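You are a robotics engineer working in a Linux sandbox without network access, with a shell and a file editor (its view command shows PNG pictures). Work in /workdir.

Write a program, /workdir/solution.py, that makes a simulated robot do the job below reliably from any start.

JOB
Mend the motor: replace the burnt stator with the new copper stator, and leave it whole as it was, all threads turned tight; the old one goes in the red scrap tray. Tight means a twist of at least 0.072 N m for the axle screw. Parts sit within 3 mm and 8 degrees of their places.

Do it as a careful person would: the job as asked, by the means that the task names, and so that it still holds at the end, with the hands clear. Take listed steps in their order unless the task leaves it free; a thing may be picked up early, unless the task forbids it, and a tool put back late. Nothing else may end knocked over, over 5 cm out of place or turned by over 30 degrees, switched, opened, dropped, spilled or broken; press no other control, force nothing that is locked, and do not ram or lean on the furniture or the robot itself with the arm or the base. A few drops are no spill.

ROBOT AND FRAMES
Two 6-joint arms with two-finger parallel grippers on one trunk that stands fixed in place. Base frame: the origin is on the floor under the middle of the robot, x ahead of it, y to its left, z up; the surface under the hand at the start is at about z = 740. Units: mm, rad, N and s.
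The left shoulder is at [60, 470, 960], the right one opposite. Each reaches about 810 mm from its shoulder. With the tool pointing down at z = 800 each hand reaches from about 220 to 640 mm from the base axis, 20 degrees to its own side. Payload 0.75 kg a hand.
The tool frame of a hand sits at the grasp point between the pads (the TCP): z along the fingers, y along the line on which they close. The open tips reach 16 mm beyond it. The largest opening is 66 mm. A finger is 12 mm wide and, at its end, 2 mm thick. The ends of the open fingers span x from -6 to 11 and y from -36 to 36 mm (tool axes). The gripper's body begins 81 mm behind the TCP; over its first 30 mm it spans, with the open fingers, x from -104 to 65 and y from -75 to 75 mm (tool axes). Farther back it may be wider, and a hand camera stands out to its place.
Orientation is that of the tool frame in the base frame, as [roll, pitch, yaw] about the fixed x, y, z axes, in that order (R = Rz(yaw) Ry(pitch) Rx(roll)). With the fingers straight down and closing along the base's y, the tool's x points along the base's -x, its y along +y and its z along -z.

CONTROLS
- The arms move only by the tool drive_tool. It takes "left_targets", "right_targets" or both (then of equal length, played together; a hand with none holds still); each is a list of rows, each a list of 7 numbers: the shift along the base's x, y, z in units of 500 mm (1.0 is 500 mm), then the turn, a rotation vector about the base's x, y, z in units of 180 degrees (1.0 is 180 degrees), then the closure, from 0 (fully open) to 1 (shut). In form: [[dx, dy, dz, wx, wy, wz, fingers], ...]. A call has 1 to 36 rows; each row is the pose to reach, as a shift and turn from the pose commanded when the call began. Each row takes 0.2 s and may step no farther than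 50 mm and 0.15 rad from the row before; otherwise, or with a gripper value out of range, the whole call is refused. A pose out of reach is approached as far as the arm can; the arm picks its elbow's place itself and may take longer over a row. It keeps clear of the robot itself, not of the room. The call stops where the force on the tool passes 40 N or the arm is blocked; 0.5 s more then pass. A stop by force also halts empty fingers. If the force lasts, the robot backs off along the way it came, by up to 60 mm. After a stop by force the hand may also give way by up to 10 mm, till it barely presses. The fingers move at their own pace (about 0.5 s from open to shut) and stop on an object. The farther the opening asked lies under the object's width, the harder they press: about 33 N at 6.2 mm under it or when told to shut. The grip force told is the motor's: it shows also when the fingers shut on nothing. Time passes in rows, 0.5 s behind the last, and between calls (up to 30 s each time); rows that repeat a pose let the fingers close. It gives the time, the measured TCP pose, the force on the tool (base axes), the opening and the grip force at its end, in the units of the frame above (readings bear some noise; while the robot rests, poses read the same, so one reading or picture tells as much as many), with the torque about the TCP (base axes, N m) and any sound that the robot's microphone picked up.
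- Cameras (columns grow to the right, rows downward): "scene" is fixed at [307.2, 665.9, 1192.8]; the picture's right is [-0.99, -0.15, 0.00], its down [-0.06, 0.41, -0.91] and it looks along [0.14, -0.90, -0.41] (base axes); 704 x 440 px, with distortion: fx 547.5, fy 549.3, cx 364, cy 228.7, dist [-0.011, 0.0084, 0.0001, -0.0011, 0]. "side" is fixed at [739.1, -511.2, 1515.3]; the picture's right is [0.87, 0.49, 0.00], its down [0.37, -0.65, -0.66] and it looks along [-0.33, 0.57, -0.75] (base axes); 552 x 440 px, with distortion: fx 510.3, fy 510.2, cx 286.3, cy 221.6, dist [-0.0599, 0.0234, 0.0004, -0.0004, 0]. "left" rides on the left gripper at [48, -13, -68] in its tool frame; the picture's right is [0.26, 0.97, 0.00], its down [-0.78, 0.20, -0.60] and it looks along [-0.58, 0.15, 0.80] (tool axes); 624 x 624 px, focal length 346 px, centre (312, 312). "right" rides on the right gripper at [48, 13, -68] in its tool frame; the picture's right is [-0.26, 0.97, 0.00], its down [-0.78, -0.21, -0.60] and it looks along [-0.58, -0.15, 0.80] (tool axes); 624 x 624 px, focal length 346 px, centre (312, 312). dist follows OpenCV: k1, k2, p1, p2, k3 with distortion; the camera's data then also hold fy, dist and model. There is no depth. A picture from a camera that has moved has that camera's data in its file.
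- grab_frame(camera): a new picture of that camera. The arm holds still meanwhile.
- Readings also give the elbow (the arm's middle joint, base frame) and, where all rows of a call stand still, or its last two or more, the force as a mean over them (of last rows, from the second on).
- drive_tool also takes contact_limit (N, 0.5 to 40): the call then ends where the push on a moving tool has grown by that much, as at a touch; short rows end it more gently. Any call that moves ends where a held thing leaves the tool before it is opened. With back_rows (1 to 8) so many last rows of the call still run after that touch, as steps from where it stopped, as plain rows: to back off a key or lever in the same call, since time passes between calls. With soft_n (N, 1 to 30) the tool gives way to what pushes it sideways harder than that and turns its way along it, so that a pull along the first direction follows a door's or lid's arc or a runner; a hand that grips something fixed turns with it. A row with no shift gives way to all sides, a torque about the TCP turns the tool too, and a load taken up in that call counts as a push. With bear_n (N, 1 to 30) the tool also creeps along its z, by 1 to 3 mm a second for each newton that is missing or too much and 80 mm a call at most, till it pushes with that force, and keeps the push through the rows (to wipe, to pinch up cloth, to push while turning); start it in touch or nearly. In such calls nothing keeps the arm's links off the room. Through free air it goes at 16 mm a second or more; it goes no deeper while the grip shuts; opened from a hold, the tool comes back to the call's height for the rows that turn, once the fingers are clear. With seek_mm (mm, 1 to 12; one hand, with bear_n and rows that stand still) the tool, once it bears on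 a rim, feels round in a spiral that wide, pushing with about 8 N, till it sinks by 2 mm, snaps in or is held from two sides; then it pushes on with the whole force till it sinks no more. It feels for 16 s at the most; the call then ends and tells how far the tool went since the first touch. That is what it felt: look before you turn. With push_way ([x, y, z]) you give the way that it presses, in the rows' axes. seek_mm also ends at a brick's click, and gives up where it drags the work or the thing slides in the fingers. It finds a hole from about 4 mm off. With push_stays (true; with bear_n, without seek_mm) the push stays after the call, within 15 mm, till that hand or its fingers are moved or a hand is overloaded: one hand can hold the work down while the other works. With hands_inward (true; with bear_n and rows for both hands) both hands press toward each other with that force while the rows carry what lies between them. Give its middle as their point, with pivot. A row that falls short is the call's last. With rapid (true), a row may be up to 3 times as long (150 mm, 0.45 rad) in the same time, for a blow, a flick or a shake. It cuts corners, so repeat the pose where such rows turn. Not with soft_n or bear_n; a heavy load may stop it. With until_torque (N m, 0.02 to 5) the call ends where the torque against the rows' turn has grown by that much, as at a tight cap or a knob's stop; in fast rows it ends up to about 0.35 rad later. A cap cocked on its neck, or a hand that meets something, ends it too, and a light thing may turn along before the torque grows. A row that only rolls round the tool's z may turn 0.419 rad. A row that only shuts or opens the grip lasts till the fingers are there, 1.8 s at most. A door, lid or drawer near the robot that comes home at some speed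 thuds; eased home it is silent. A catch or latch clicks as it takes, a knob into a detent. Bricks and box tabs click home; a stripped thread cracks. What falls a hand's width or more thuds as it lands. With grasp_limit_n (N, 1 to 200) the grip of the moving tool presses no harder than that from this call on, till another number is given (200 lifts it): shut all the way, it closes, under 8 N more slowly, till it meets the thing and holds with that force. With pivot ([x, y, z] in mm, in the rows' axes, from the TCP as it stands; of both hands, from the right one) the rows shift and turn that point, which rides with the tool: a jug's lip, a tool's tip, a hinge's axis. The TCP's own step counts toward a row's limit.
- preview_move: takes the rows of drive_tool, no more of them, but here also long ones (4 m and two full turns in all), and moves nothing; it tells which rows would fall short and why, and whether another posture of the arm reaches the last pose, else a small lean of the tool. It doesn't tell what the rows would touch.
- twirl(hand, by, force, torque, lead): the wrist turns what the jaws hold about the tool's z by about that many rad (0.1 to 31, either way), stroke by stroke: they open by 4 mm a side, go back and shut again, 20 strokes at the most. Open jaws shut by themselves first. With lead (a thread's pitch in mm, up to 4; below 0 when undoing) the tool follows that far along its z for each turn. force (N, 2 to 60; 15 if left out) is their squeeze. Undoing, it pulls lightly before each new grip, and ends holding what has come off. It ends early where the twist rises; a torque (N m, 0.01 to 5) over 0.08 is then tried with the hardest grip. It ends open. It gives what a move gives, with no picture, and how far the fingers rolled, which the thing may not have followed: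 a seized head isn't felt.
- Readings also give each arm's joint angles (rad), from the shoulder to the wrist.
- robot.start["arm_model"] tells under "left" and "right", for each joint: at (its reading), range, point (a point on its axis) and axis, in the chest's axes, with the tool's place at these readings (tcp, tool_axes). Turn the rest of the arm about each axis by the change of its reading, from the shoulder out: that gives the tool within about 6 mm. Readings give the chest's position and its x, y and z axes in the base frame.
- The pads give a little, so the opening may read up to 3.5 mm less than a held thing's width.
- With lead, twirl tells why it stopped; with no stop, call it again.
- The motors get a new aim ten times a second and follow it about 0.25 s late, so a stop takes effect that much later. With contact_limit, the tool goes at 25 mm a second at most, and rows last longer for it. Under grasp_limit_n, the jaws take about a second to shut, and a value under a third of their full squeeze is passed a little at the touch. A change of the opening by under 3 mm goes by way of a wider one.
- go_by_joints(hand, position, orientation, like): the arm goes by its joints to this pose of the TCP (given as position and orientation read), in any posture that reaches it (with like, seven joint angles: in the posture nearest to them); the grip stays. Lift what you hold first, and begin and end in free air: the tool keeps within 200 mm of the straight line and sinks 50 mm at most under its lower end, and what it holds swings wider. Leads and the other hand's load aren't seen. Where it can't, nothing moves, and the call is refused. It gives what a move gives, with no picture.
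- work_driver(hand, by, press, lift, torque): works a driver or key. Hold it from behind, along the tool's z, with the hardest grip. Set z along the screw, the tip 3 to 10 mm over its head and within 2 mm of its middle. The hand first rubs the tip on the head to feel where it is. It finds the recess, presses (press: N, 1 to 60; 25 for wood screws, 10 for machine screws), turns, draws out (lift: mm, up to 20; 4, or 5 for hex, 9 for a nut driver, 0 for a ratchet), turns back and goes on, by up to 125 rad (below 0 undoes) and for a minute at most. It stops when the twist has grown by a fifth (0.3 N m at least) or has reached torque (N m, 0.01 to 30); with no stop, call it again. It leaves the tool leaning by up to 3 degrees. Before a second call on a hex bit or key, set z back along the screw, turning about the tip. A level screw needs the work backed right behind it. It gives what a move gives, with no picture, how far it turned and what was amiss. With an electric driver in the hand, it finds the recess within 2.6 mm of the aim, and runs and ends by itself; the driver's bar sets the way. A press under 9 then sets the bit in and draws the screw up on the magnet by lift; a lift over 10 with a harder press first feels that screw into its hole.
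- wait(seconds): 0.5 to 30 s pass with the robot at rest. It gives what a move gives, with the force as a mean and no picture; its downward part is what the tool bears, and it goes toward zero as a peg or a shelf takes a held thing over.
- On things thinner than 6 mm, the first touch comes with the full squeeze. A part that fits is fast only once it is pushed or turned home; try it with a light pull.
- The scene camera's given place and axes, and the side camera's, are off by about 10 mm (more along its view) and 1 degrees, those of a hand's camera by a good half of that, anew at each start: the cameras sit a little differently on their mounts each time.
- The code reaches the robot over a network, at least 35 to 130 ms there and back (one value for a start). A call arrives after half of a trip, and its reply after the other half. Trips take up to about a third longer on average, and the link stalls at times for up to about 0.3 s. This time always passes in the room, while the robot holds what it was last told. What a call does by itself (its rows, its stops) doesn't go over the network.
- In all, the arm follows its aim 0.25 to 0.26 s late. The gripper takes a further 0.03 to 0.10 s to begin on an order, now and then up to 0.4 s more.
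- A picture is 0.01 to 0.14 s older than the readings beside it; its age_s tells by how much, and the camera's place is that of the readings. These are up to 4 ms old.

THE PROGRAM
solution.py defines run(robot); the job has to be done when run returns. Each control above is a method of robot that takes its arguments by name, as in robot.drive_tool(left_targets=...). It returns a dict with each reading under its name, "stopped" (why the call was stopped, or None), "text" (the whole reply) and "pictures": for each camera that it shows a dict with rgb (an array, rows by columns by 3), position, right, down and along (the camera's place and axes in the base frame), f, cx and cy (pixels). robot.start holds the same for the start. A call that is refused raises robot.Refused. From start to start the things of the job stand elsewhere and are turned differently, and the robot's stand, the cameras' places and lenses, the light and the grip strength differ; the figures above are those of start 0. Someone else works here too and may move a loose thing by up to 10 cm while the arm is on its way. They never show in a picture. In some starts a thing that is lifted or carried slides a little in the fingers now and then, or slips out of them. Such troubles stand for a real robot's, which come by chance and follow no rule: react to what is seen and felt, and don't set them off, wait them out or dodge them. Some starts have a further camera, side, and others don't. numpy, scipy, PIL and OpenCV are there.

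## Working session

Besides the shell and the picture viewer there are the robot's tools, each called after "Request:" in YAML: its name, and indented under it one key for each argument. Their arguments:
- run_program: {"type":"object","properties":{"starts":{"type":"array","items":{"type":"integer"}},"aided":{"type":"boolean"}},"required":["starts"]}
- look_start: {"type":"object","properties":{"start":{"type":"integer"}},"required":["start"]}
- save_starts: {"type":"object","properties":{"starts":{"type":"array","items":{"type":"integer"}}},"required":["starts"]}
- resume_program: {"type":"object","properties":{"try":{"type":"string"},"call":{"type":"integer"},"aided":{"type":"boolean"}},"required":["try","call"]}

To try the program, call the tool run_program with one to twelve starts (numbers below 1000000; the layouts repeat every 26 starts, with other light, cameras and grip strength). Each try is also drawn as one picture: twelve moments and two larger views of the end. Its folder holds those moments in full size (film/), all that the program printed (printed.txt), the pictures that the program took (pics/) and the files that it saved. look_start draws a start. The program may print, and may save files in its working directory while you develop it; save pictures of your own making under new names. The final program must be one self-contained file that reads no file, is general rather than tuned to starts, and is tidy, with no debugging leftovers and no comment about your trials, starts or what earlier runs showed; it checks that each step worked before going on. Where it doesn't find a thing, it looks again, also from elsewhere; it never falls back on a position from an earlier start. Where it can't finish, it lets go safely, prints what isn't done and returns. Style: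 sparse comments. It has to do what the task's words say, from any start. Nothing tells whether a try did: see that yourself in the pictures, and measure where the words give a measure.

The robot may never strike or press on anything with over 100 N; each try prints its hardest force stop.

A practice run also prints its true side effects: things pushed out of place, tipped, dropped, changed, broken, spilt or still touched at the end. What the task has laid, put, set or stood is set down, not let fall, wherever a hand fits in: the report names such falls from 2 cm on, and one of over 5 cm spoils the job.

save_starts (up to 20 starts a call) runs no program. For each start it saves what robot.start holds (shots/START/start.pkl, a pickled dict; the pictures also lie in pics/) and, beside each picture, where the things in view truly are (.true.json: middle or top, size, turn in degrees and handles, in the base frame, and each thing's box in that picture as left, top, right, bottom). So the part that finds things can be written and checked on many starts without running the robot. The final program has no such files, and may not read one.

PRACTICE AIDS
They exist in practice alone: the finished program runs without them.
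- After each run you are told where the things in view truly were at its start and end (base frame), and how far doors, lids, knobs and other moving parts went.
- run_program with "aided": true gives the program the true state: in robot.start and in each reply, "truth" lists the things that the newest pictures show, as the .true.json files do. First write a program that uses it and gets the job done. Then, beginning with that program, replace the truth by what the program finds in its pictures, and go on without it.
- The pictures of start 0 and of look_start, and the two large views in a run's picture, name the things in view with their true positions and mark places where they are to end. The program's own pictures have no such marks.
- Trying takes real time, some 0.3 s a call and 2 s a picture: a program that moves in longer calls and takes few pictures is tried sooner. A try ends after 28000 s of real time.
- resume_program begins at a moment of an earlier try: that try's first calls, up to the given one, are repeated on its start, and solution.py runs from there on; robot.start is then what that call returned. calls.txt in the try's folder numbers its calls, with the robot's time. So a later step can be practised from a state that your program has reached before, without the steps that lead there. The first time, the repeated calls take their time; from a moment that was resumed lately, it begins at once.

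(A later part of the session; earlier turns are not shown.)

```bash
cd /workdir && sed -n 1,480p solution.py
```

```text
"""Replace the burnt stator of the lift motor: strip the axle, swap the stator, rebuild, tighten."""
import copy
from functools import lru_cache

import cv2
import numpy as np
from scipy.ndimage import gaussian_filter1d
from scipy.spatial.transform import Rotation

UP = np.array([0., 0., 1.])
DOWN = np.diag([-1., 1., -1.])
JOINTS = [0, 1, 3, 4, 5, 6]


class Trouble(Exception):
    pass


def vec(*v):
    return np.array(v, float)


def norm(v):
    return float(np.linalg.norm(v))


def unit(v):
    return v / (np.linalg.norm(v, axis=-1, keepdims=True) + 1e-12)


def rot(v):
    return Rotation.from_rotvec(v).as_matrix()


def rotvec(R):
    return Rotation.from_matrix(R).as_rotvec()


def spin(angle):
    return rot([0, 0, angle])


def orthonormal(R):
    u, _, v = np.linalg.svd(R)
    return u @ v


def between(a, b):
    """The least turn that takes direction a to b."""
    axis = np.cross(a, b)
    return unit(axis) * np.arctan2(norm(axis), a @ b)


def tilt(R):
    return float(np.arccos(np.clip(abs(R[2, 2]), 0, 1)))


def levelled(R):
    return rot(between(R[:, 2], UP * np.sign(R[2, 2]))) @ R


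def azimuth(v):
    return float(np.arctan2(v[1], v[0]))


def wrap(a, period=2 * np.pi):
    return (a + period / 2) % period - period / 2


def facing(yaw, lean=0.):
    """Tool axes with the fingers down, the camera looking toward yaw and the tips swung that way by lean."""
    return spin(yaw) @ rot([0, -lean, 0]) @ DOWN


def heading_of(R):
    return azimuth(np.cross(R[:, 1], UP))


class Chain:
    def __init__(self, model, chest):
        self.at = np.array(model['at'])[JOINTS]
        self.limits = np.array(model['range'])[JOINTS]
        self.points = np.array(model['point'])[JOINTS] + chest
        self.axes = unit(np.array(model['axis'])[JOINTS])
        self.tcp = np.array(model['tcp']) + chest
        self.R = orthonormal(np.array(model['tool_axes']).T)
        self.shoulder = self.points[1]
        upper, self.forearm = self.points[2] - self.shoulder, norm(self.points[4] - self.points[2])
        self.upper = norm(upper)
        self.hand = norm(self.tcp - self.points[4])
        lowest = rot(self.axes[1] * (self.limits[1, 1] - self.at[1])) @ upper
        self.lowest_elbow = norm(lowest[:2]), lowest[2]

    def forward(self, q):
        R, t, axes, points = np.eye(3), np.zeros(3), [], []
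        turns = Rotation.from_rotvec(self.axes * (q - self.at)[:, None]).as_matrix()
        for axis, point, Q in zip(self.axes, self.points, turns):
            axes.append(R @ axis)
            points.append(R @ point + t)
            t = t + R @ (point - Q @ point)
            R = R @ Q
        p = R @ self.tcp + t
        return p, R @ self.R, np.vstack([np.cross(axes, p - np.array(points)).T, np.transpose(axes)])

    def inverse(self, p, R, q):
        q = np.array(q, float)
        for _ in range(40):
            p0, R0, J = self.forward(q)
            step = np.linalg.lstsq(J, np.r_[p - p0, rotvec(R @ R0.T)], rcond=None)[0]
            q += step / max(1, np.abs(step).max() / .3)
            q[2] = max(q[2], .3)
            if np.abs(step).max() < 1e-6:
                break
        return q

    def slack(self, p, R):
        """How much farther the wrist could go from the shoulder at this tool pose."""
        wrist, (elbow_r, elbow_z) = p - self.hand * R[..., 2] - self.shoulder, self.lowest_elbow
        r, z = np.linalg.norm(wrist[..., :2], axis=-1), wrist[..., 2]
        from_elbow = np.where(z * elbow_r > r * elbow_z, np.hypot(r, z) - self.upper, np.hypot(r - elbow_r, z - elbow_z))
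        return self.forearm - from_elbow

    def wrist(self, p, R):
        """The sine of the wrist's downward bend, and how far it is rolled, at these tool places."""
        reach = p - self.hand * R[:, 2] - self.shoulder
        far, across = np.linalg.norm(reach, axis=-1, keepdims=True), unit(np.cross(UP, reach))
        cos = np.clip((self.forearm ** 2 + far ** 2 - self.upper ** 2) / (2 * self.forearm * far), -1, 1)
        axis = np.cross(cos * reach + np.sqrt(1 - cos ** 2) * np.cross(across, reach), R[:, 2]) / far
        return (axis * across).sum(-1), np.arccos(np.clip(unit(axis) @ R[:, 1], -1, 1))


# Hue and its spread, then ranges of saturation and value, once the table's colour has been brought to TEAL.
TEAL = vec(90, 143, 143)
COLOURS = {'table': (180, 13, (.24, .52), (45, 400)), 'blue': (211, 16, (.6, 1), (35, 400)),
           'red': (357, 13, (.45, 1), (30, 400)), 'copper': (24, 14, (.35, 1), (60, 400)),
           'yellow': (48, 12, (.5, 1), (70, 400)), 'dark': (0, 180, (0, .6), (0, 58)),
           'brass': (44, 14, (.36, 1), (55, 400)), 'black': (0, 180, (0, 1), (-1, 36))}


def disc(radius):
    return cv2.getStructuringElement(cv2.MORPH_ELLIPSE, (2 * radius + 1,) * 2)


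def white_balance(picture):
    rgb = np.asarray(picture['rgb'])[..., :3].astype(np.float32)
    h, s, v = cv2.split(cv2.cvtColor(rgb, cv2.COLOR_RGB2HSV))
    table = (np.abs(h - 180) < 28) & (s > .2) & (s < .6) & (v > 50)
    return TEAL / np.median(rgb[table], 0) if table.mean() > .05 else np.ones(3)


def sample(image, p):
    p = np.asarray(p, np.float32)
    flat = p.reshape(-1, p.shape[-2], 2)
    out = cv2.remap(image, flat[..., 0], flat[..., 1], cv2.INTER_LINEAR, borderMode=cv2.BORDER_REPLICATE)
    return out.reshape(p.shape[:-1] + image.shape[2:])


class Shot:
    """A picture with the place (t) and axes (R) of its camera; covered marks what the hand hides."""

    def __init__(self, picture, R=None, t=None, balance=1.):
        self.image = (np.asarray(picture['rgb'])[..., :3] * balance).astype(np.float32)
        self.f = vec(picture['f'], picture.get('fy', picture['f']))
        self.c = vec(picture['cx'], picture['cy']) - .5
        self.R = orthonormal(np.stack([picture[k] for k in ('right', 'down', 'along')], 1)) if R is None else R
        self.t = np.array(picture['position'], float) if t is None else t
        self.covered = np.zeros(self.image.shape[:2], np.uint8)

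    def redrawn(self, image):
        shot = copy.copy(self)
        shot.image = image
        return shot

    def greyness(self):
        """The picture as bare metal shows in it: light and even, whatever the shading."""
        return self.redrawn(np.dstack([255 * self.image.min(2) / (self.image.max(2) + 20), .2 * self.image.mean(2)]))

    def project(self, P):
        X = (P - self.t) @ self.R
        return X[..., :2] / np.maximum(X[..., 2:], 1) * self.f + self.c

    def ray(self, p):
        u = (np.asarray(p, float) - self.c) / self.f
        return np.concatenate([u, np.ones_like(u[..., :1])], -1) @ self.R.T

    def drop(self, p, z):
        d = self.ray(p)
        return self.t + d * ((z - self.t[2]) / np.minimum(d[..., 2:], -1e-3))

    def sees(self, p, margin=5):
        h, w = self.covered.shape
        i = np.clip(np.rint(p), 0, [w - 1, h - 1]).astype(int)
        return (p > margin).all(-1) & (p < [w - margin, h - margin]).all(-1) & (self.covered[i[..., 1], i[..., 0]] == 0)

    @lru_cache(2)
    def coloured(self, name):
        h, s, v = cv2.split(cv2.cvtColor(cv2.GaussianBlur(self.image, (0, 0), .8), cv2.COLOR_RGB2HSV))
        hue, spread, saturation, value = COLOURS[name]
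        mask = (np.abs(wrap(h - hue, 360)) <= spread) & (s >= saturation[0]) & (s <= saturation[1])
        return (mask & (v > value[0]) & (v < value[1]) & (self.covered == 0)).astype(np.float32)

    def share(self, name, P, unseen=0.):
        """How many of the points in view have this colour, as a share."""
        p = self.project(P)
        seen = self.sees(p)
        return float(sample(self.coloured(name), p)[seen].mean()) if seen.sum() > len(p) / 4 else unseen

    def blobs(self, name, z, join=3):
        """Patches of a colour, as places on the plane at z with their areas in square mm."""
        mask = cv2.morphologyEx(self.coloured(name), cv2.MORPH_CLOSE, disc(join)).astype(np.uint8)
        for contour in cv2.findContours(mask, cv2.RETR_EXTERNAL, cv2.CHAIN_APPROX_NONE)[0]:
            if len(contour) > 16 and (unit(self.ray(contour[:, 0]))[:, 2] < -.35).all():
                hull = self.drop(cv2.convexHull(contour)[:, 0], z)[:, :2].astype(np.float32)
                m = cv2.moments(hull)
                if m['m00'] > 20:
                    yield vec(m['m10'] / m['m00'], m['m01'] / m['m00'], z), m['m00'], hull

    def across(self, P, T):
        """Image points and outward normals of edge points P that run anticlockwise along T."""
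        p = self.project(P)
        d = unit(self.project(P + .01 * T) - p)
        return p, np.stack([-d[..., 1], d[..., 0]], -1)

    @lru_cache(1)
    def slopes(self):
        g = cv2.GaussianBlur(np.sqrt(self.image + 8), (0, 0), 1.3)
        return [cv2.Sobel(g, cv2.CV_32F, a, 1 - a, scale=.125) for a in (1, 0)]

    def contrast(self, p, n):
        gx, gy = self.slopes()
        return np.linalg.norm(sample(gx, p) * n[..., :1] + sample(gy, p) * n[..., 1:], axis=-1)

    def edges(self, p, n, reach):
        """Offset along n and strength of the sharpest edge near each p."""
        s = np.arange(-reach - 3, reach + 3.01, .5)
        profile = sample(self.image, p[:, None] + s[:, None] * n[:, None])
        d = 2 * np.linalg.norm(gaussian_filter1d(profile, 1.6, axis=1, order=1), axis=2)
        peak = (d[:, 6:-6] >= d[:, 5:-7]) & (d[:, 6:-6] >= d[:, 7:-5])
        rank = np.where(peak, np.sqrt(d[:, 6:-6]) / (1 + .5 * (s[6:-6] / reach) ** 2), 0)
        i, k = np.arange(len(p)), rank.argmax(1) + 6
        bend = np.minimum(d[i, k - 1] - 2 * d[i, k] + d[i, k + 1], -1e-6)
        return s[k] + np.clip(.25 * (d[i, k - 1] - d[i, k + 1]) / bend, -.5, .5), d[i, k] * peak.any(1)


class Fit:
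    def __init__(self, R, t, share, count, information):
        self.R, self.t, self.share, self.count, self.information = R, t, share, count, information
        self.match = 0.

    def score(self):
        return self.match + self.share + self.count / 200


def fit_outline(shot, outline, R, t, prior, reaches=(4, 2.5, 1.5, 1.5), centre=None):
    """Pose (R, t) that lays outline(camera place in the thing's frame) on the picture's edges.

    prior holds the standard deviations of shift and turn about centre (the first guess if left out)."""
    R0, t0 = (R, t) if centre is None else centre
    stiff = np.diag(1 / np.asarray(prior, float) ** 2) if np.ndim(prior) == 1 else prior
    share, count, information = 0., 0, np.zeros((6, 6))
    for reach in reaches:
        P, T = outline((shot.t - t) @ R)
        p, n = shot.across(P @ R.T + t, T @ R.T)
        seen = shot.sees(p)
        if seen.sum() < 8:
            return Fit(R, t, 0., 0, np.zeros((6, 6)))
        P, p, n = P[seen], p[seen], n[seen]
        offset, strength = shot.edges(p, n, reach)
        goal, found = p + offset[:, None] * n, strength > 2
        for scale in (reach / 2, reach / 3, reach / 4, reach / 4):
            W = P @ R.T + t
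            X = (W - shot.t) @ shot.R
            e = ((X[:, :2] / X[:, 2:] * shot.f + shot.c - goal) * n).sum(1)
            m = n * shot.f / X[:, 2:]
            g = np.c_[m, -(m * X[:, :2]).sum(1) / X[:, 2]] @ shot.R.T
            A = np.c_[g, np.cross(W - t, g)]
            weight = found / (1 + (e / scale) ** 2) ** 1.5 * min(1, 25 / len(e)) / scale ** 2
            information = A.T @ (A * weight[:, None])
            x = -np.linalg.solve(information + stiff, A.T @ (weight * e) + stiff @ np.r_[t - t0, rotvec(R @ R0.T)])
            R, t = rot(x[3:]) @ R, t + x[:3]
        good = found & (np.abs(e) < .9)
        share, count = good.mean(), int(good.sum())
    return Fit(R, t, share, count, information)


def best_shift(shot, outline, R, t, shifts):
    """Of the given shifts of a thing, the one that shows most contrast along its outline."""
    P, T = outline((shot.t - t) @ R)
    every = max(1, len(P) // 90)
    p, n = shot.across((P[::every] @ R.T + t)[None] + shifts[:, None], (T[::every] @ R.T)[None])
    seen = shot.sees(p)
    score = (np.tanh(shot.contrast(p, n) / .5) * seen).sum(1) / (seen.sum(1) + .15 * p.shape[1])
    return t + shifts[score.argmax()], score.max()


def grid(half, step):
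    axes = [np.arange(-np.floor(h / step), np.floor(h / step) + .5) * step for h in half]
    return np.stack(np.meshgrid(*axes, indexing='ij'), -1).reshape(-1, len(half))


def ring(radius, z, count=72):
    a = np.linspace(0, 2 * np.pi, count, endpoint=False)
    return np.c_[radius * np.cos(a), radius * np.sin(a), z + 0 * a], np.c_[-np.sin(a), np.cos(a), 0 * a]


def frame(a, b, z, count=30):
    corners = np.array([[a, -b, z], [a, b, z], [-a, b, z], [-a, -b, z]])
    sides = np.roll(corners, -1, 0) - corners
    P = corners[:, None] + np.linspace(.04, .96, count)[:, None] * sides[:, None]
    return P.reshape(-1, 3), np.repeat(unit(sides), count, 0)


def segment(a, b, count=3):
    a, b = vec(*a), vec(*b)
    return np.linspace(a, b, count), np.tile(unit(b - a), (count, 1))


def around(P, count):
    return np.vstack([np.asarray(P, float) @ spin(2 * np.pi * i / count).T for i in range(count)])


def repeated(edge, count):
    return around(edge[0], count), around(edge[1], count)


def turned_away(edge, eye):
    """Edge points whose side wall the eye can't see, so that they lie on the silhouette."""
    P, T = edge
    return (np.cross(T, UP) * (eye - P)).sum(1) < 0


def behind(P, eye, radius, low, high, axis=(0, 0)):
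    """Points that an upright cylinder hides from an eye above them."""
    start = np.maximum(low, P[:, 2])
    slant = (eye - P)[:, :2] / np.maximum(eye[2] - P[:, 2:], 1)
    a = P[:, :2] - axis + slant * (start - P[:, 2])[:, None]
    d = slant * (high - start)[:, None]
    s = np.clip(-(a * d).sum(1) / ((d * d).sum(1) + 1e-9), 0, 1)
    return (start < high) & (np.linalg.norm(a + s[:, None] * d, axis=1) < radius)


def only(edge, keep):
    return edge[0][keep], edge[1][keep]


def far_side(edge, eye):
    return only(edge, turned_away(edge, eye))


def near_side(edge, eye):
    return only(edge, ~turned_away(edge, eye))


def unhidden(edge, eye, *cylinder):
    return only(edge, ~behind(edge[0], eye, *cylinder))


def joined(*edges):
    return np.vstack([e[0] for e in edges]), np.vstack([e[1] for e in edges])


# The three straight edges of a fingertip, in tool axes from its pad's plane.
FINGER = np.array([[[10.5, 7.36, 4.], [8.1, 2.01, 16.15]],
                   [[8.1, 0., 16.15], [-1.6, -.13, 15.84]],
                   [[-1.6, -.13, 15.84], [-5.9, 1.08, 4.05]]])
TIP = 16.


def finger_outline(width):
    edges = []
    for side in (-1, 1):
        for (a, b), s in zip(FINGER, (np.linspace(-.8, .9, 24), np.linspace(.15, .85, 8), np.linspace(.1, 1.8, 24))):
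            P = (a + s[:, None] * (b - a) + [0, width / 2, 0]) * [1, side, 1]
            edges.append((P, np.tile(unit(b - a) * [side, 1, side], (len(s), 1))))
    return joined(*edges)


def find_mount(picture, R, t, width):
    """Place of a hand camera in its tool frame, from the outline of the dark fingers."""
    shot, outline = Shot(picture, R, t), finger_outline(width)
    light = cv2.GaussianBlur(np.log(shot.image.max(2) + 10), (0, 0), 2)
    shifts = (grid((13, 13, 18), 1.5) * [1, 1, 1.5]) @ R.T
    p, n = shot.across(outline[0][None, ::2] + shifts[:, None], outline[1][None, ::2])
    score = np.clip(sample(light, p + 5 * n) - sample(light, p - 5 * n), -1, 1).mean(1)
    fit = fit_outline(shot, lambda eye: outline, np.eye(3), shifts[score.argmax()], [30] * 3 + [.03] * 3, (7, 4, 2, 1.5, 1.5))
    return fit.R.T @ R, fit.R.T @ (t - fit.t), fit.share


def cover(shot, P):
    hull = cv2.convexHull(np.rint(shot.project(P)).astype(np.int32))
    cv2.fillConvexPoly(shot.covered, hull, 1)
    cv2.polylines(shot.covered, [hull], True, 1, 9)


def cover_fingers(shot, p, R, width):
    a, b, c = FINGER
    corners = np.array([a[1], b[0], b[1], c[0] + 5.2 * (c[1] - c[0]), a[1] + 5.2 * (a[0] - a[1]), [24, 30, -44]])
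    for side in (-1, 1):
        cover(shot, ((corners + [0, width / 2, 0]) * [1, side, 1]) @ R.T + p)


# Per joint, rad: half the play that friction leaves about the command, and the sag under the arm's weight.
PLAY = vec(2.5, 14, 6, 4, 5, 4) / 1000
SAG = vec(0, -22, -7, 0, 1, 0) / 1000
RUN_UP = vec(6, 12, 10, 12, 12, 12) / 1000
OPEN = 66.
ROLL = 2.9


class Stuck(Trouble):
    pass


class Lost(Trouble):
    def __init__(self, thing, how='is not where it was'):
        super().__init__(f'the {thing.name} {how}')
        self.thing = thing


class Arm:
    """One arm. Poses count from the top of the motor's plate, under the axle (the site), and are true ones:
    the readings are corrected by the joint offsets that the pictures reveal."""

    def __init__(self, robot, hand, state):
        self.robot, self.hand, self.state = robot, hand, state
        self.side = 1 if hand == 'left' else -1
        self.chain = Chain(robot.start['arm_model'][hand], np.array(robot.start['chest position']))
        self.site = np.eye(3), vec(0, 0, 750)
        self.offsets, self.sag, self.landings, self.heading = np.zeros(6), SAG, 0, np.zeros(6)
        self.aim, self.in_step, self.closure = self.q, False, 0.
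        self.load = self.held = None
        self.views = []
        picture = robot.start['pictures'][hand]
        given, (p, R) = Shot(picture), self.read_pose()
        self.given_mount = self.mount = R.T @ given.R, R.T @ (given.t - p)
        self.balance = white_balance(picture)
        self.mount_known = False
        self.measure_mount(picture)

    def reading(self, name):
        return self.state[f'{self.hand}_{name}']

    def read_pose(self):
        return np.array(self.reading('position'), float), Rotation.from_euler('xyz', self.reading('orientation')).as_matrix()

    def to_site(self, p, R=np.eye(3)):
        return (p - self.site[1]) @ self.site[0], self.site[0].T @ R

    def from_site(self, p, R):
        return p @ self.site[0].T + self.site[1], self.site[0] @ R

    def place(self, q):
        return self.to_site(*self.chain.forward(q + self.offsets)[:2])

    @property
    def q(self):
        return self.chain.inverse(*self.read_pose(), np.array(self.reading('joint angles'))[JOINTS])

    @property
    def pose(self):
        return self.place(self.q)

    @property
    def p(self):
        return self.pose[0]

    @property
    def R(self):
        return self.pose[1]

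    @property
    def width(self):
        return self.reading('gripper_width')

    def slack(self, p, R):
        return self.chain.slack(*self.from_site(p, R))

    def outward(self, p):
        """The yaw that looks from the shoulder toward p."""
        return azimuth(p - self.to_site(self.chain.shoulder)[0])
```

```bash
cd /workdir && sed -n 481,1000p solution.py
```

```text
    def within_reach(self, p, R):
        """p, drawn toward the shoulder if it is too far off."""
        p, back = np.array(p, float), spin(self.outward(p))[:, 0] * 3
        for _ in range(200):
            if self.slack(p, R) > 5:
                break
            p -= back
        return p

    def leaned(self, p, R, slack):
        """R, with the tips swung outward as far as it takes to have this much slack."""
        angle = np.clip((slack - self.slack(p, R)) / self.chain.hand, 0, .15)
        return rot(-angle * spin(self.outward(p))[:, 1]) @ R

    def joints_for(self, p, R, near=None):
        return self.chain.inverse(*self.from_site(p, R), (self.q if near is None else near) + self.offsets) - self.offsets

    def posture(self, p, R):
        """Joint angles for a pose, with the wrist unwound."""
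        outward = self.outward(p)
        return self.joints_for(p, R, vec(-self.side * outward, .3, 1.6, 0, 1.25, -self.side * wrap(outward - heading_of(R))))

    def lose_step(self):
        self.aim, self.in_step = self.q + self.sag, False

    def note(self, reply):
        self.state.update({k: v for k, v in reply.items() if k.startswith(('left_', 'right_'))})
        return reply

    def jump(self, q):
        """Go by the joints, which also makes the commanded pose known exactly."""
        aim = q + self.sag
        p, R, _ = self.chain.forward(aim)
        try:
            reply = self.note(self.robot.go_by_joints(hand=self.hand, position=p.tolist(), like=np.insert(aim, 2, 0).tolist(),
                                                      orientation=Rotation.from_matrix(R).as_euler('xyz').tolist()))
        except self.robot.Refused:
            return
        self.aim, self.in_step = aim, True
        if reply['stopped']:
            self.lose_step()

    def play(self, aims, closures=None):
        """Send joint aims as rows of drive_tool; a step that is too long for a row is split."""
        closures = [self.closure] * len(aims) if closures is None else closures
        steps, last = [], self.aim
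        for aim, closure in zip(aims, closures):
            (p0, R0, _), (p1, R1, _) = self.chain.forward(last), self.chain.forward(aim)
            if self.in_step and np.abs(aim - last)[:5].max() < 1e-9:
                parts = int(abs(aim[5] - last[5]) / .415) + 1
            else:
                parts = int(max(norm(p1 - p0) / 44, norm(rotvec(R1 @ R0.T)) / .14, np.abs(aim - last).max() / .3)) + 1
            steps += [(last + (aim - last) * i / parts, closure) for i in range(1, parts + 1)]
            last = aim
        while steps:
            (p0, R0, _), rows = self.chain.forward(self.aim), []
            for aim, closure in steps[:36]:
                p, R, _ = self.chain.forward(aim)
                rows.append([*((p - p0) / 500).tolist(), *(rotvec(R @ R0.T) / np.pi).tolist(), float(closure)])
            try:
                reply = self.note(self.robot.drive_tool(**{self.hand + '_targets': rows}))
            except self.robot.Refused as refusal:
                self.lose_step()
                raise Trouble(f'a move was refused ({refusal})')
            self.aim, self.closure, steps = aim, closure, steps[36:]
            made = not reply['stopped'] and np.abs(self.q - aim).max() < .3
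            if not made:
                self.lose_step()
                steps = []
            if self.load and self.width < self.load.width - 8:
                self.load.fell = True
                raise Lost(self.let_go(), 'slipped out of the fingers')
        return made

    def follow(self, poses):
        qs = [self.q]
        for p, R in poses:
            qs.append(self.joints_for(p, R, qs[-1]))
        return qs

    def line(self, p, R, step):
        """Joint angles along the straight line to a pose, both ends included."""
        p0, R0 = self.pose
        turn = rotvec(R @ R0.T)
        count = int(max(norm(p - p0) / step, norm(turn) / .13)) + 1
        return self.follow((p0 + s * (p - p0), rot(s * turn) @ R0) for s in np.arange(1, count + 1) / count)

    def lead(self, qs):
        """Aims that take the joints through these angles in spite of sag and friction."""
        aims = []
        for before, q in zip(qs, qs[1:]):
            self.heading = np.where(np.abs(q - before) > 4e-4, np.sign(q - before), self.heading)
            aims.append(q + self.sag + self.heading * PLAY)
        return aims

    def learn(self, q):
        """The sag is a running mean of the misses since the arm came here."""
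        self.landings += 1
        self.sag = self.sag + np.clip(q - self.q, -.025, .025) / min(self.landings + .7, 5)

    def move(self, p, R, step=40.):
        return self.play(self.lead(self.line(p, R, step)))

    def land(self, p, R, side=.5, height=1., tries=6, rise=12 * UP, worst=30.):
        """Come down on a pose till it is met; friction repeats only when each joint arrives the same way."""
        goal = self.joints_for(p, R)
        back = self.joints_for(p + rise, R, goal) - goal
        back = np.where(np.abs(back) > .001, np.sign(back), 1) * np.maximum(np.abs(back), RUN_UP)
        for _ in range(tries):
            free = self.play(self.lead(self.line(p + rise, R, 25)[:-1] + [goal + back * s for s in (1, 1, .6, .25, 0)]))
            miss = self.p - p
            if not free or miss[2] > worst:
                return False
            self.learn(goal)
            if norm(miss[:2]) < side and abs(miss[2]) < height:
                break
        return norm(miss[:2]) < 2 * side and abs(miss[2]) < 2 * height

    def grip(self, width):
        return self.play([self.aim], [float(np.clip(1 - width / OPEN, 0, 1))])

    def roll(self, angle):
        return self.play([np.r_[self.aim[:5], angle]])

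    def twist(self, angle):
        """Roll the wrist with no push left in the other joints."""
        self.heading, easy = np.zeros(6), (self.q + self.sag)[:5]
        return self.play([np.r_[easy, self.aim[5]], np.r_[easy, angle]])

    def relax(self):
        """Take off whatever push the command still holds."""
        self.heading = np.zeros(6)
        self.play([self.q + self.sag])

    def lower(self, p, R):
        """Go straight down toward p for as long as the tool makes way; tells whether it got there."""
        height = self.p[2] - p[2]
        while True:
            self.move(p + max(height - 9, -6) * UP, R, step=2.5)
            before, height = height, self.p[2] - p[2]
            if height < 1.8 or before - height < 1.5 or norm((self.p - p)[:2]) > 3.5:
                return height < 1.8

    def hold(self, part):
        p, R = self.pose
        self.load, self.held, part.fell = part, (R.T @ part.R, (part.t - p) @ R), False

    def carry_along(self):
        p, R = self.pose
        self.load.R, self.load.t = R @ self.held[0], p + R @ self.held[1]

    def let_go(self):
        self.carry_along()
        part, self.load = self.load, None
        return part

    def measure_mount(self, picture):
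        R, t, share = find_mount(picture, *self.given_mount, self.width)
        if share > .85:
            self.mount, self.mount_known = (R, t), True

    def look(self):
        picture = self.robot.grab_frame(camera=self.hand)['pictures'][self.hand]
        if not self.mount_known and self.width > OPEN - 3:
            self.measure_mount(picture)
        shot = Shot(picture, balance=self.balance)
        shot.q = self.q
        self.place_camera(shot)
        cover_fingers(shot, *self.pose, self.width)
        return shot

    def place_camera(self, shot):
        p, R = self.place(shot.q)
        shot.R, shot.t = R @ self.mount[0], p + R @ self.mount[1]

    def shift_site(self, by):
        self.site = self.site[0], self.site[1] + self.site[0] @ by

    def calibrate(self, shot, fit):
        """Work out the joint offsets and the site anew, with one more view of the motor."""
        p, R = self.place(shot.q)
        noise = np.diag(vec(.4, .4, .5, .002, .002, .003) ** 2)
        weight = np.linalg.inv(np.linalg.inv(fit.information + np.diag(vec(1, 1, 1, 100, 100, 100) * 1e-3)) + noise)
        axes = np.kron(np.eye(2), self.site[0])
        self.views.append((shot.q, R.T @ fit.R, R.T @ (fit.t - p), axes @ weight @ axes.T))
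        for _ in range(3):
            H = np.diag(np.r_[[1 / .04 ** 2] * 6, 1e-6, 1e-6, 1 / 3 ** 2, 1e-3])
            b = H @ np.r_[self.offsets, 0, 0, self.site[1][2] - 750, 0]
            for q, R_seen, t_seen, weight in self.views:
                p, R, J = self.chain.forward(q + self.offsets)
                e = np.r_[p + R @ t_seen - self.site[1], rotvec(R @ R_seen @ self.site[0].T)]
                A = np.c_[J, -np.eye(6)[:, [0, 1, 2, 5]]]
                A[:3, :6] += np.cross(J[3:].T, R @ t_seen).T
                H, b = H + A.T @ weight @ A, b + A.T @ weight @ e
            x = -np.linalg.solve(H, b)
            self.offsets = self.offsets + x[:6]
            self.site = spin(x[9]) @ self.site[0], self.site[1] + x[6:9]


# Sizes of the motor, from the top of its plate.
TABLE = -10.
PLATE = (45.1, 60.1)
FLANGE = (24.5, 25.)
AXLE = 61.
WASHER = 67.
SCREW = 71.3
DRIVER = 152.


def base_outline(eye):
    return joined(unhidden(frame(*PLATE, -1.2), eye, 26.5, 18, 60), near_side(ring(FLANGE[0], 23.2), eye))


def motor_outline(eye):
    return unhidden(joined(base_outline(eye), far_side(ring(24.45, 57.7), eye)), eye, 10, 58, SCREW)


def spot_motor(shot, yaws):
    """The best fit of the whole motor to any blue patch of the bell's size that has the table around it."""
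    best, shifts, prior = None, grid((12, 12, 0), 2), [20] * 3 + [.1] * 3
    for top, area, _ in shot.blobs('blue', 56):
        if 900 < area < 6000 and shot.share('table', top * [1, 1, 0] + ring(105, TABLE)[0]) > .4:
            guesses = [(*best_shift(shot, motor_outline, spin(yaw), top * [1, 1, 0], shifts), yaw) for yaw in yaws]
            for t, _, yaw in sorted(guesses, key=lambda g: -g[1])[:3]:
                fit = Fit(spin(yaw), t, 0., 0, None)
                for _ in range(2):
                    fit = fit_outline(shot.greyness(), motor_outline, fit.R, fit.t, prior, (10, 7, 5, 3, 2, 1.5, 1.5))
                    if fit.share > .6 and fit.count > (best.count if best else 100):
                        best = fit
    return best


def spot_driver(shot):
    """The place of a yellow cap that has a dark handle under it."""
    for cap, area, _ in shot.blobs('yellow', DRIVER - 10):
        handle = cap - np.outer(np.arange(18, 56, 3), UP)
        if 300 < area < 1100 and shot.share('dark', handle) + shot.share('yellow', handle) > .6:
            return cap


def coverage(shot, tint, areas, R, places):
    """For each place of a thing, how much more of its first areas than of its second ones is tinted."""
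    shares = []
    for P in areas:
        p = shot.project(places[:, None] + P @ R.T)
        seen = shot.sees(p)
        shares.append((sample(tint, p) * seen).sum(1) / np.maximum(seen.sum(1), .6 * len(P)))
    return shares[0] - shares[1]


class Thing:
    """Something of known shape and colour. Its frame (R, t) has its origin in the middle of its top."""
    period, vague = 0., False
    least_match, least_share = .3, .5

    def __init__(self):
        self.R, self.t = np.eye(3), None

    def prepare(self, shot, t):
        """The picture to fit edges in, and how much each of its pixels has the thing's colour."""
        return shot, cv2.GaussianBlur(shot.coloured(self.colour), (0, 0), 1.5)

    def fit(self, shot, R, t, shift, turn, axes=np.eye(3)):
        """The pose that the picture shows within about shift and turn (along these axes) of R, t; None if it isn't there."""
        shot, tint = self.prepare(shot, t)
        areas, shift, turn = self.areas((shot.t - t) @ R), vec(*shift), vec(*turn)
        sight = rot(between(UP, unit(t - shot.t))) * [1, 1, 2.5]

        def places(middle, count, step):
            P = middle + grid((count * step,) * 3, step) @ sight.T
            return P[(np.abs((P - t) @ axes) <= shift + 1.5 * step).all(1) | (P == middle).all(1)]

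        def best(turns, places):
            scores = [coverage(shot, tint, areas, Q, places) for Q in turns]
            i, k = np.unravel_index(np.argmax(scores), np.shape(scores))
            return turns[i], places[k], scores[i][k]

        spins = [R @ spin(a) for a in np.unique(np.arange(-4, 5) * self.period / 9) if abs(a) <= turn[2]]
        turns = [rot(axes @ w) @ S for w in grid(turn * [1, 1, 0], .15) if norm(w) <= turn.max() for S in spins]
        R1, t1, _ = best(spins, places(t, 5, self.step))
        for step in (self.step / 2, self.step / 3):
            R1, t1, _ = best(turns, t1 + grid((step, step, 0), step) @ sight.T)
            R1, t1, _ = best([R1], places(t1, 3, step))
        both = np.kron(np.eye(2), axes)
        prior = both @ np.diag(1 / np.r_[shift, turn[:2], turn[2] if self.period else .001] ** 2) @ both.T
        reaches = np.maximum(self.step * shot.f[0] / norm(t - shot.t) * vec(1, .7, .5, .35, 0, 0), (3, 2.5, 2, 2, 1.5, 1.5))
        starts = [(R, t)] + [(R1, t1 + depth * (t1 - shot.t)) for depth in (0, -.03, .03)]
        fits = [fit_outline(shot, self.outline, *start, prior, reaches, (R, t)) for start in starts]
        for fit in fits:
            fit.match = coverage(shot, tint, areas, fit.R, fit.t[None])[0]
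        fit = max(fits, key=Fit.score)
        return fit if fit.match > self.least_match and fit.share > self.least_share else None

    def adopt(self, fit, shot):
        self.R, self.t = levelled(fit.R) if tilt(fit.R) < .1 else fit.R, fit.t


class Tray(Thing):
    name, colour = 'scrap tray', 'red'
    half, height, floor = (65., 50.), 32., TABLE + 4
    period, step = np.pi, 5.
    least_match = .6

    def outline(self, eye, grow=0.):
        a, b = np.add(self.half, grow)
        return joined(far_side(frame(a, b, 0, 16), eye), near_side(frame(a, b, -self.height, 16), eye))

    def areas(self, eye):
        return self.outline(eye, -7)[0], self.outline(eye, 7)[0]

    def places(self, inset):
        """Places on its floor that keep this far from its walls."""
        return grid((*np.subtract(self.half, 3 + inset), 0), 4) @ self.R.T + np.r_[self.t[:2], self.floor]

    def holds(self, place):
        return (np.abs((place - self.t) @ self.R)[:2] < self.half).all() and place[2] < self.t[2] + 10

    def search(self, shot):
        for t, area, hull in shot.blobs(self.colour, TABLE + self.height / 2, 4):
            if 7000 < area < 30000:
                for quarter in (0, 90):
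                    R = spin(np.radians(cv2.minAreaRect(hull)[2] + quarter))
                    fit = self.fit(shot, R, np.r_[t[:2], TABLE + self.height], (25, 25, 3), (.02, .02, .3))
                    if fit:
                        yield fit


class Part(Thing):
    """A part of the motor. Its top sits at seat; going on, it first touches entry higher. It is gripped depth below its top."""
    doubt = .46, .46, 1

    def __init__(self, mounted=True):
        self.R, self.t = np.eye(3), vec(0, 0, self.seat) if mounted else None
        self.home = np.eye(3)
        self.inspected = self.measured = self.fell = False

    def body(self):
        """Points round its top and its foot, in its own frame."""
        return np.vstack([ring(self.radius, z, 16)[0] for z in (0, -self.height)])

    @property
    def mounted(self):
        return self.on_axle and norm(self.t - [0, 0, self.seat]) < 3 and tilt(self.R) < .1

    @property
    def on_axle(self):
        """Seated, or perched anywhere over the flange."""
        return self.t is not None and norm(self.t[:2]) < FLANGE[0]

    def search(self, shot, top=None):
        """Fits to all patches of the right colour and size, with the top at this height or as on the table."""
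        top = top or TABLE + 5 + self.height
        for t, area, _ in shot.blobs(self.colour, top - self.patch_depth, 4):
            if self.patch[0] < area < self.patch[1]:
                fit = self.fit(shot, levelled(self.R), np.r_[t[:2], top], (self.radius / 2, self.radius / 2, 7), self.doubt)
                if fit:
                    yield fit

    def search_axle(self, shot):
        fits = [fit for top in self.seat + np.arange(0, self.entry + 5, 10) for fit in self.search(shot, top)]
        return max((fit for fit in fits if norm(fit.t[:2]) < FLANGE[0]), key=Fit.score, default=None)


class Stator(Part):
    radius, height, seat, entry, depth, width, opening = 20., 17., 42., 36., 7., 39.6, 56.
    period, step, patch, patch_depth = np.pi / 6, 2., (550, 2600), 2.
    sides = repeated(joined(segment((11, -1.87, -.55), (17, -3.16, -.55)), segment((17, 3.16, -.55), (11, 1.87, -.55))), 12)
    ends = repeated(segment((19, -2.5, -.6), (19, 2.5, -.6)), 12)
    windings = around([[r, y * r / 17, -1] for r in (11, 14, 17) for y in (-2, 0, 2)], 12)
    slots = around([[13, 0, -1], [17, 0, -1]] @ spin(np.pi / 12).T, 12)


class NewStator(Stator):
    name, colour = 'copper stator', 'copper'
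    step, least_match, least_share = 1.5, .2, .55

    def prepare(self, shot, t):
        """Closing the dark lines between the wires leaves the edges of the windings."""
        size = int(np.clip(.5 * shot.f[0] / norm(t - shot.t) + .5, 1, 3))
        shot = shot.redrawn(cv2.morphologyEx(shot.image, cv2.MORPH_CLOSE, disc(size)))
        red, green, blue = cv2.split(shot.image)
        orange = cv2.GaussianBlur(np.minimum(red - blue, 2.5 * (green - blue)), (0, 0), 1)
        return shot, np.clip(orange / 110, 0, 1)

    def outline(self, eye):
        return joined(ring(7.8, 0, 30), ring(4.33, 0, 18), self.sides, self.ends)

    def areas(self, eye):
        return self.windings, np.vstack([self.slots, ring(21.5, -1, 24)[0], ring(6.3, 0, 18)[0]])


class BurntStator(Stator):
    name, colour = 'burnt stator', 'black'
    patch_depth, least_match, doubt, vague = 6., .52, (.02, .02, .01), True

    def prepare(self, shot, t):
        return shot.redrawn(60 * np.log(shot.image + 8)), super().prepare(shot, t)[1]

    def outline(self, eye, grow=0.):
        return joined(far_side(ring(19.8 + grow, -1.5), eye), near_side(ring(19.8 + grow, -15.5), eye))

    def areas(self, eye):
        return self.windings, self.outline(eye, 3)[0]

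    def search_axle(self, shot):
        """The bare flange is evenly dark; this stator on it shows twelve slots."""
        t = self.seat * UP
        p = shot.project(t + ring(15, -1, 96)[0] + grid((2, 2, 0), 1)[:, None])
        value = sample(shot.image.max(2), p)
        light, dark = np.log(value + 8), (value < 82) & shot.sees(p)
        steps = np.clip(light - np.roll(light, 4, 1), -.3, .3) * (dark & np.roll(dark, 4, 1))
        if np.abs(np.fft.rfft(steps)[:, 12]).max() / 48 > .08:
            return Fit(self.home, t, 1., 0, None)


class Bearing(Part):
    name, colour = 'bearing', 'red'
    radius, height, seat, entry, depth, width, opening = 11., 11., 53., 19., 3., 20.4, 36.
    step, patch, patch_depth = 1., (130, 420), 0.

    def outline(self, eye):
        return joined(far_side(ring(11.08, -.54, 40), eye), near_side(ring(11.08, -10.32, 40), eye),
                      ring(8.8, -.23, 36), ring(6.24, -.23, 30), ring(4.41, 0, 20))

    def areas(self, eye):
        return ring(7.5, -.2, 30)[0], np.vstack([ring(10, 0, 20)[0], ring(5, 0, 20)[0]])


class Bell(Part):
    """The rotor bell; the washer and the loose screw ride on it."""
    name, colour = 'rotor bell', 'blue'
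    radius, height, seat, entry, depth, width, opening = 24.3, 32., 58., 16., 12., 48.2, OPEN
    period, step, patch, patch_depth = np.pi / 3, 2., (1000, 3600), 2.
    holes = repeated((ring(4.66, 0, 12)[0] + [0, 15, 0], ring(4.66, 0, 12)[1]), 6)

    def in_view(self, edge, eye):
        return unhidden(unhidden(edge, eye, 10, 0, 9), eye, 6, 9, 19)

    def outline(self, eye):
        return joined(self.in_view(joined(far_side(ring(24.3, 0), eye), near_side(self.holes, eye)), eye),
                      near_side(ring(24.5, -9.3, 48), eye), near_side(ring(24.5, -32.6, 48), eye))

    def areas(self, eye):
        face = np.vstack([ring(21.8, 0, 36)[0], around([[12, 0, 0], [15, 0, 0], [18, 0, 0]], 6)])
        holes = around([[0, 12.5, 0], [0, 17, 0], [2.3, 14.8, 0], [-2.3, 14.8, 0]], 6)
        return (self.in_view((face, face), eye)[0],
                np.vstack([self.in_view((holes, holes), eye)[0], far_side(ring(26.5, 0, 36), eye)[0], ring(6, 9, 8)[0]]))


class Washer(Part):
    """The brass washer with the loose screw in it; handled only if it hasn't stayed in its place on the bell."""
    name, colour = 'washer', 'brass'
    radius, height, seat, entry, depth, width, opening = 8.5, 9., WASHER, 10., 1.5, 16.5, 34.
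    step, patch, patch_depth = 1., (120, 400), 1.
    least_match, least_share = .45, .45

    def prepare(self, shot, t):
        red, green, blue = cv2.split(shot.image)
        gold = np.minimum((red - blue) / 2, 2 * (red - .9 * green)) / (red + green + blue + 30)
        return shot.redrawn(np.dstack([400 * np.clip(gold, -.03, .15)] * 2)), np.clip(gold / .07, 0, 1)

    def outline(self, eye):
        return joined(unhidden(ring(8.83, -.5, 48), eye, 5, 0, 6), near_side(ring(8.83, -6.8, 32), eye))

    def areas(self, eye):
        return [unhidden(ring(radius, 0, 36), eye, 5, 0, 6)[0] for radius in (7.2, 10.5)]

    def adopt(self, fit, shot):
        """Its height and tilt show poorly, but follow from its place: just off the middle, it leans on the axle's end."""
        pixel = shot.project(fit.t)
        off = shot.drop(pixel, self.seat + 1) * [1, 1, 0]
        lean = .24 * (2.5 < norm(off) < 13)
        self.R = rot(lean * np.cross(UP, unit(off)))
        on_bell = norm(fit.t[:2]) < Bell.radius
        self.t = shot.drop(pixel, self.seat + 8 * lean if on_bell else max(fit.t[2], TABLE + self.height))


class Screw(Thing):
    """The head of the axle screw, grey on the brass washer."""
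    name, length, step, least_share = 'screw', 19.3, .5, .35

    def prepare(self, shot, t):
        return shot.greyness(), np.clip((shot.greyness().image[..., 0] - 90) / 75, 0, 1)

    def outline(self, eye, grow=0.):
        return joined(far_side(ring(4.45 + grow, -.8, 32), eye), near_side(ring(4.62 + grow, -3.2, 32), eye))

    def areas(self, eye):
        return np.vstack([self.outline(eye, -grow)[0] for grow in (.6, 1.5)]), self.outline(eye, .8)[0]

    def stance(self, shots):
        """How well the pictures match it upright in the axle's hole, how well leaning on the rim, and which way."""
        def match(R, places):
            return np.mean([coverage(shot, tint, self.areas((shot.t - places[0]) @ R), R, places)
                            for shot, tint in zip(shots, tints)], 0).max()

        tints, leans = [self.prepare(shot, None)[1] for shot in shots], []
        for way in ring(1, 0, 24)[0]:
            tips = np.array([out * way + (AXLE + up) * UP for out, up in ((-1, -3), (-1, -1.5), (-1, 0), (1.5, 1), (3, 1))])
            for R in (rot(angle * np.cross(UP, way)) for angle in np.arange(.2, .65, .1)):
                leans.append((match(R, tips + self.length * R[:, 2]), azimuth(way)))
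        return match(np.eye(3), np.outer(SCREW + np.arange(-1, 7, .7), UP)), *max(leans)

    def recess(self, shot):
        """The fine detail of the head's top as seen from straight above, at 10 px a mm."""
        P = (grid((35, 35, 0), 1) / 10 + self.t).reshape(71, 71, 3)
        top = sample(shot.image.mean(2), shot.project(P))
        return cv2.GaussianBlur(top, (0, 0), 2) - cv2.GaussianBlur(top, (0, 0), 3)


def likeness(a, b):
    return float(cv2.matchTemplate(a, b[15:-15, 15:-15], cv2.TM_CCOEFF_NORMED).max())


def hand_points(arm, width):
    """Points on the hand and on what it holds, in tool axes, and the room that each should keep."""
    near = [[x, side * (width / 2 + y), TIP - d] for d in (0, 6, 13, 22, 32, 44, 58, 72, 86)
            for x in (-1.6 - .36 * d, 3, 8.1 + .2 * d) for y in (0, 2 + .44 * d) for side in (-1, 1)]
    if arm.load:
```

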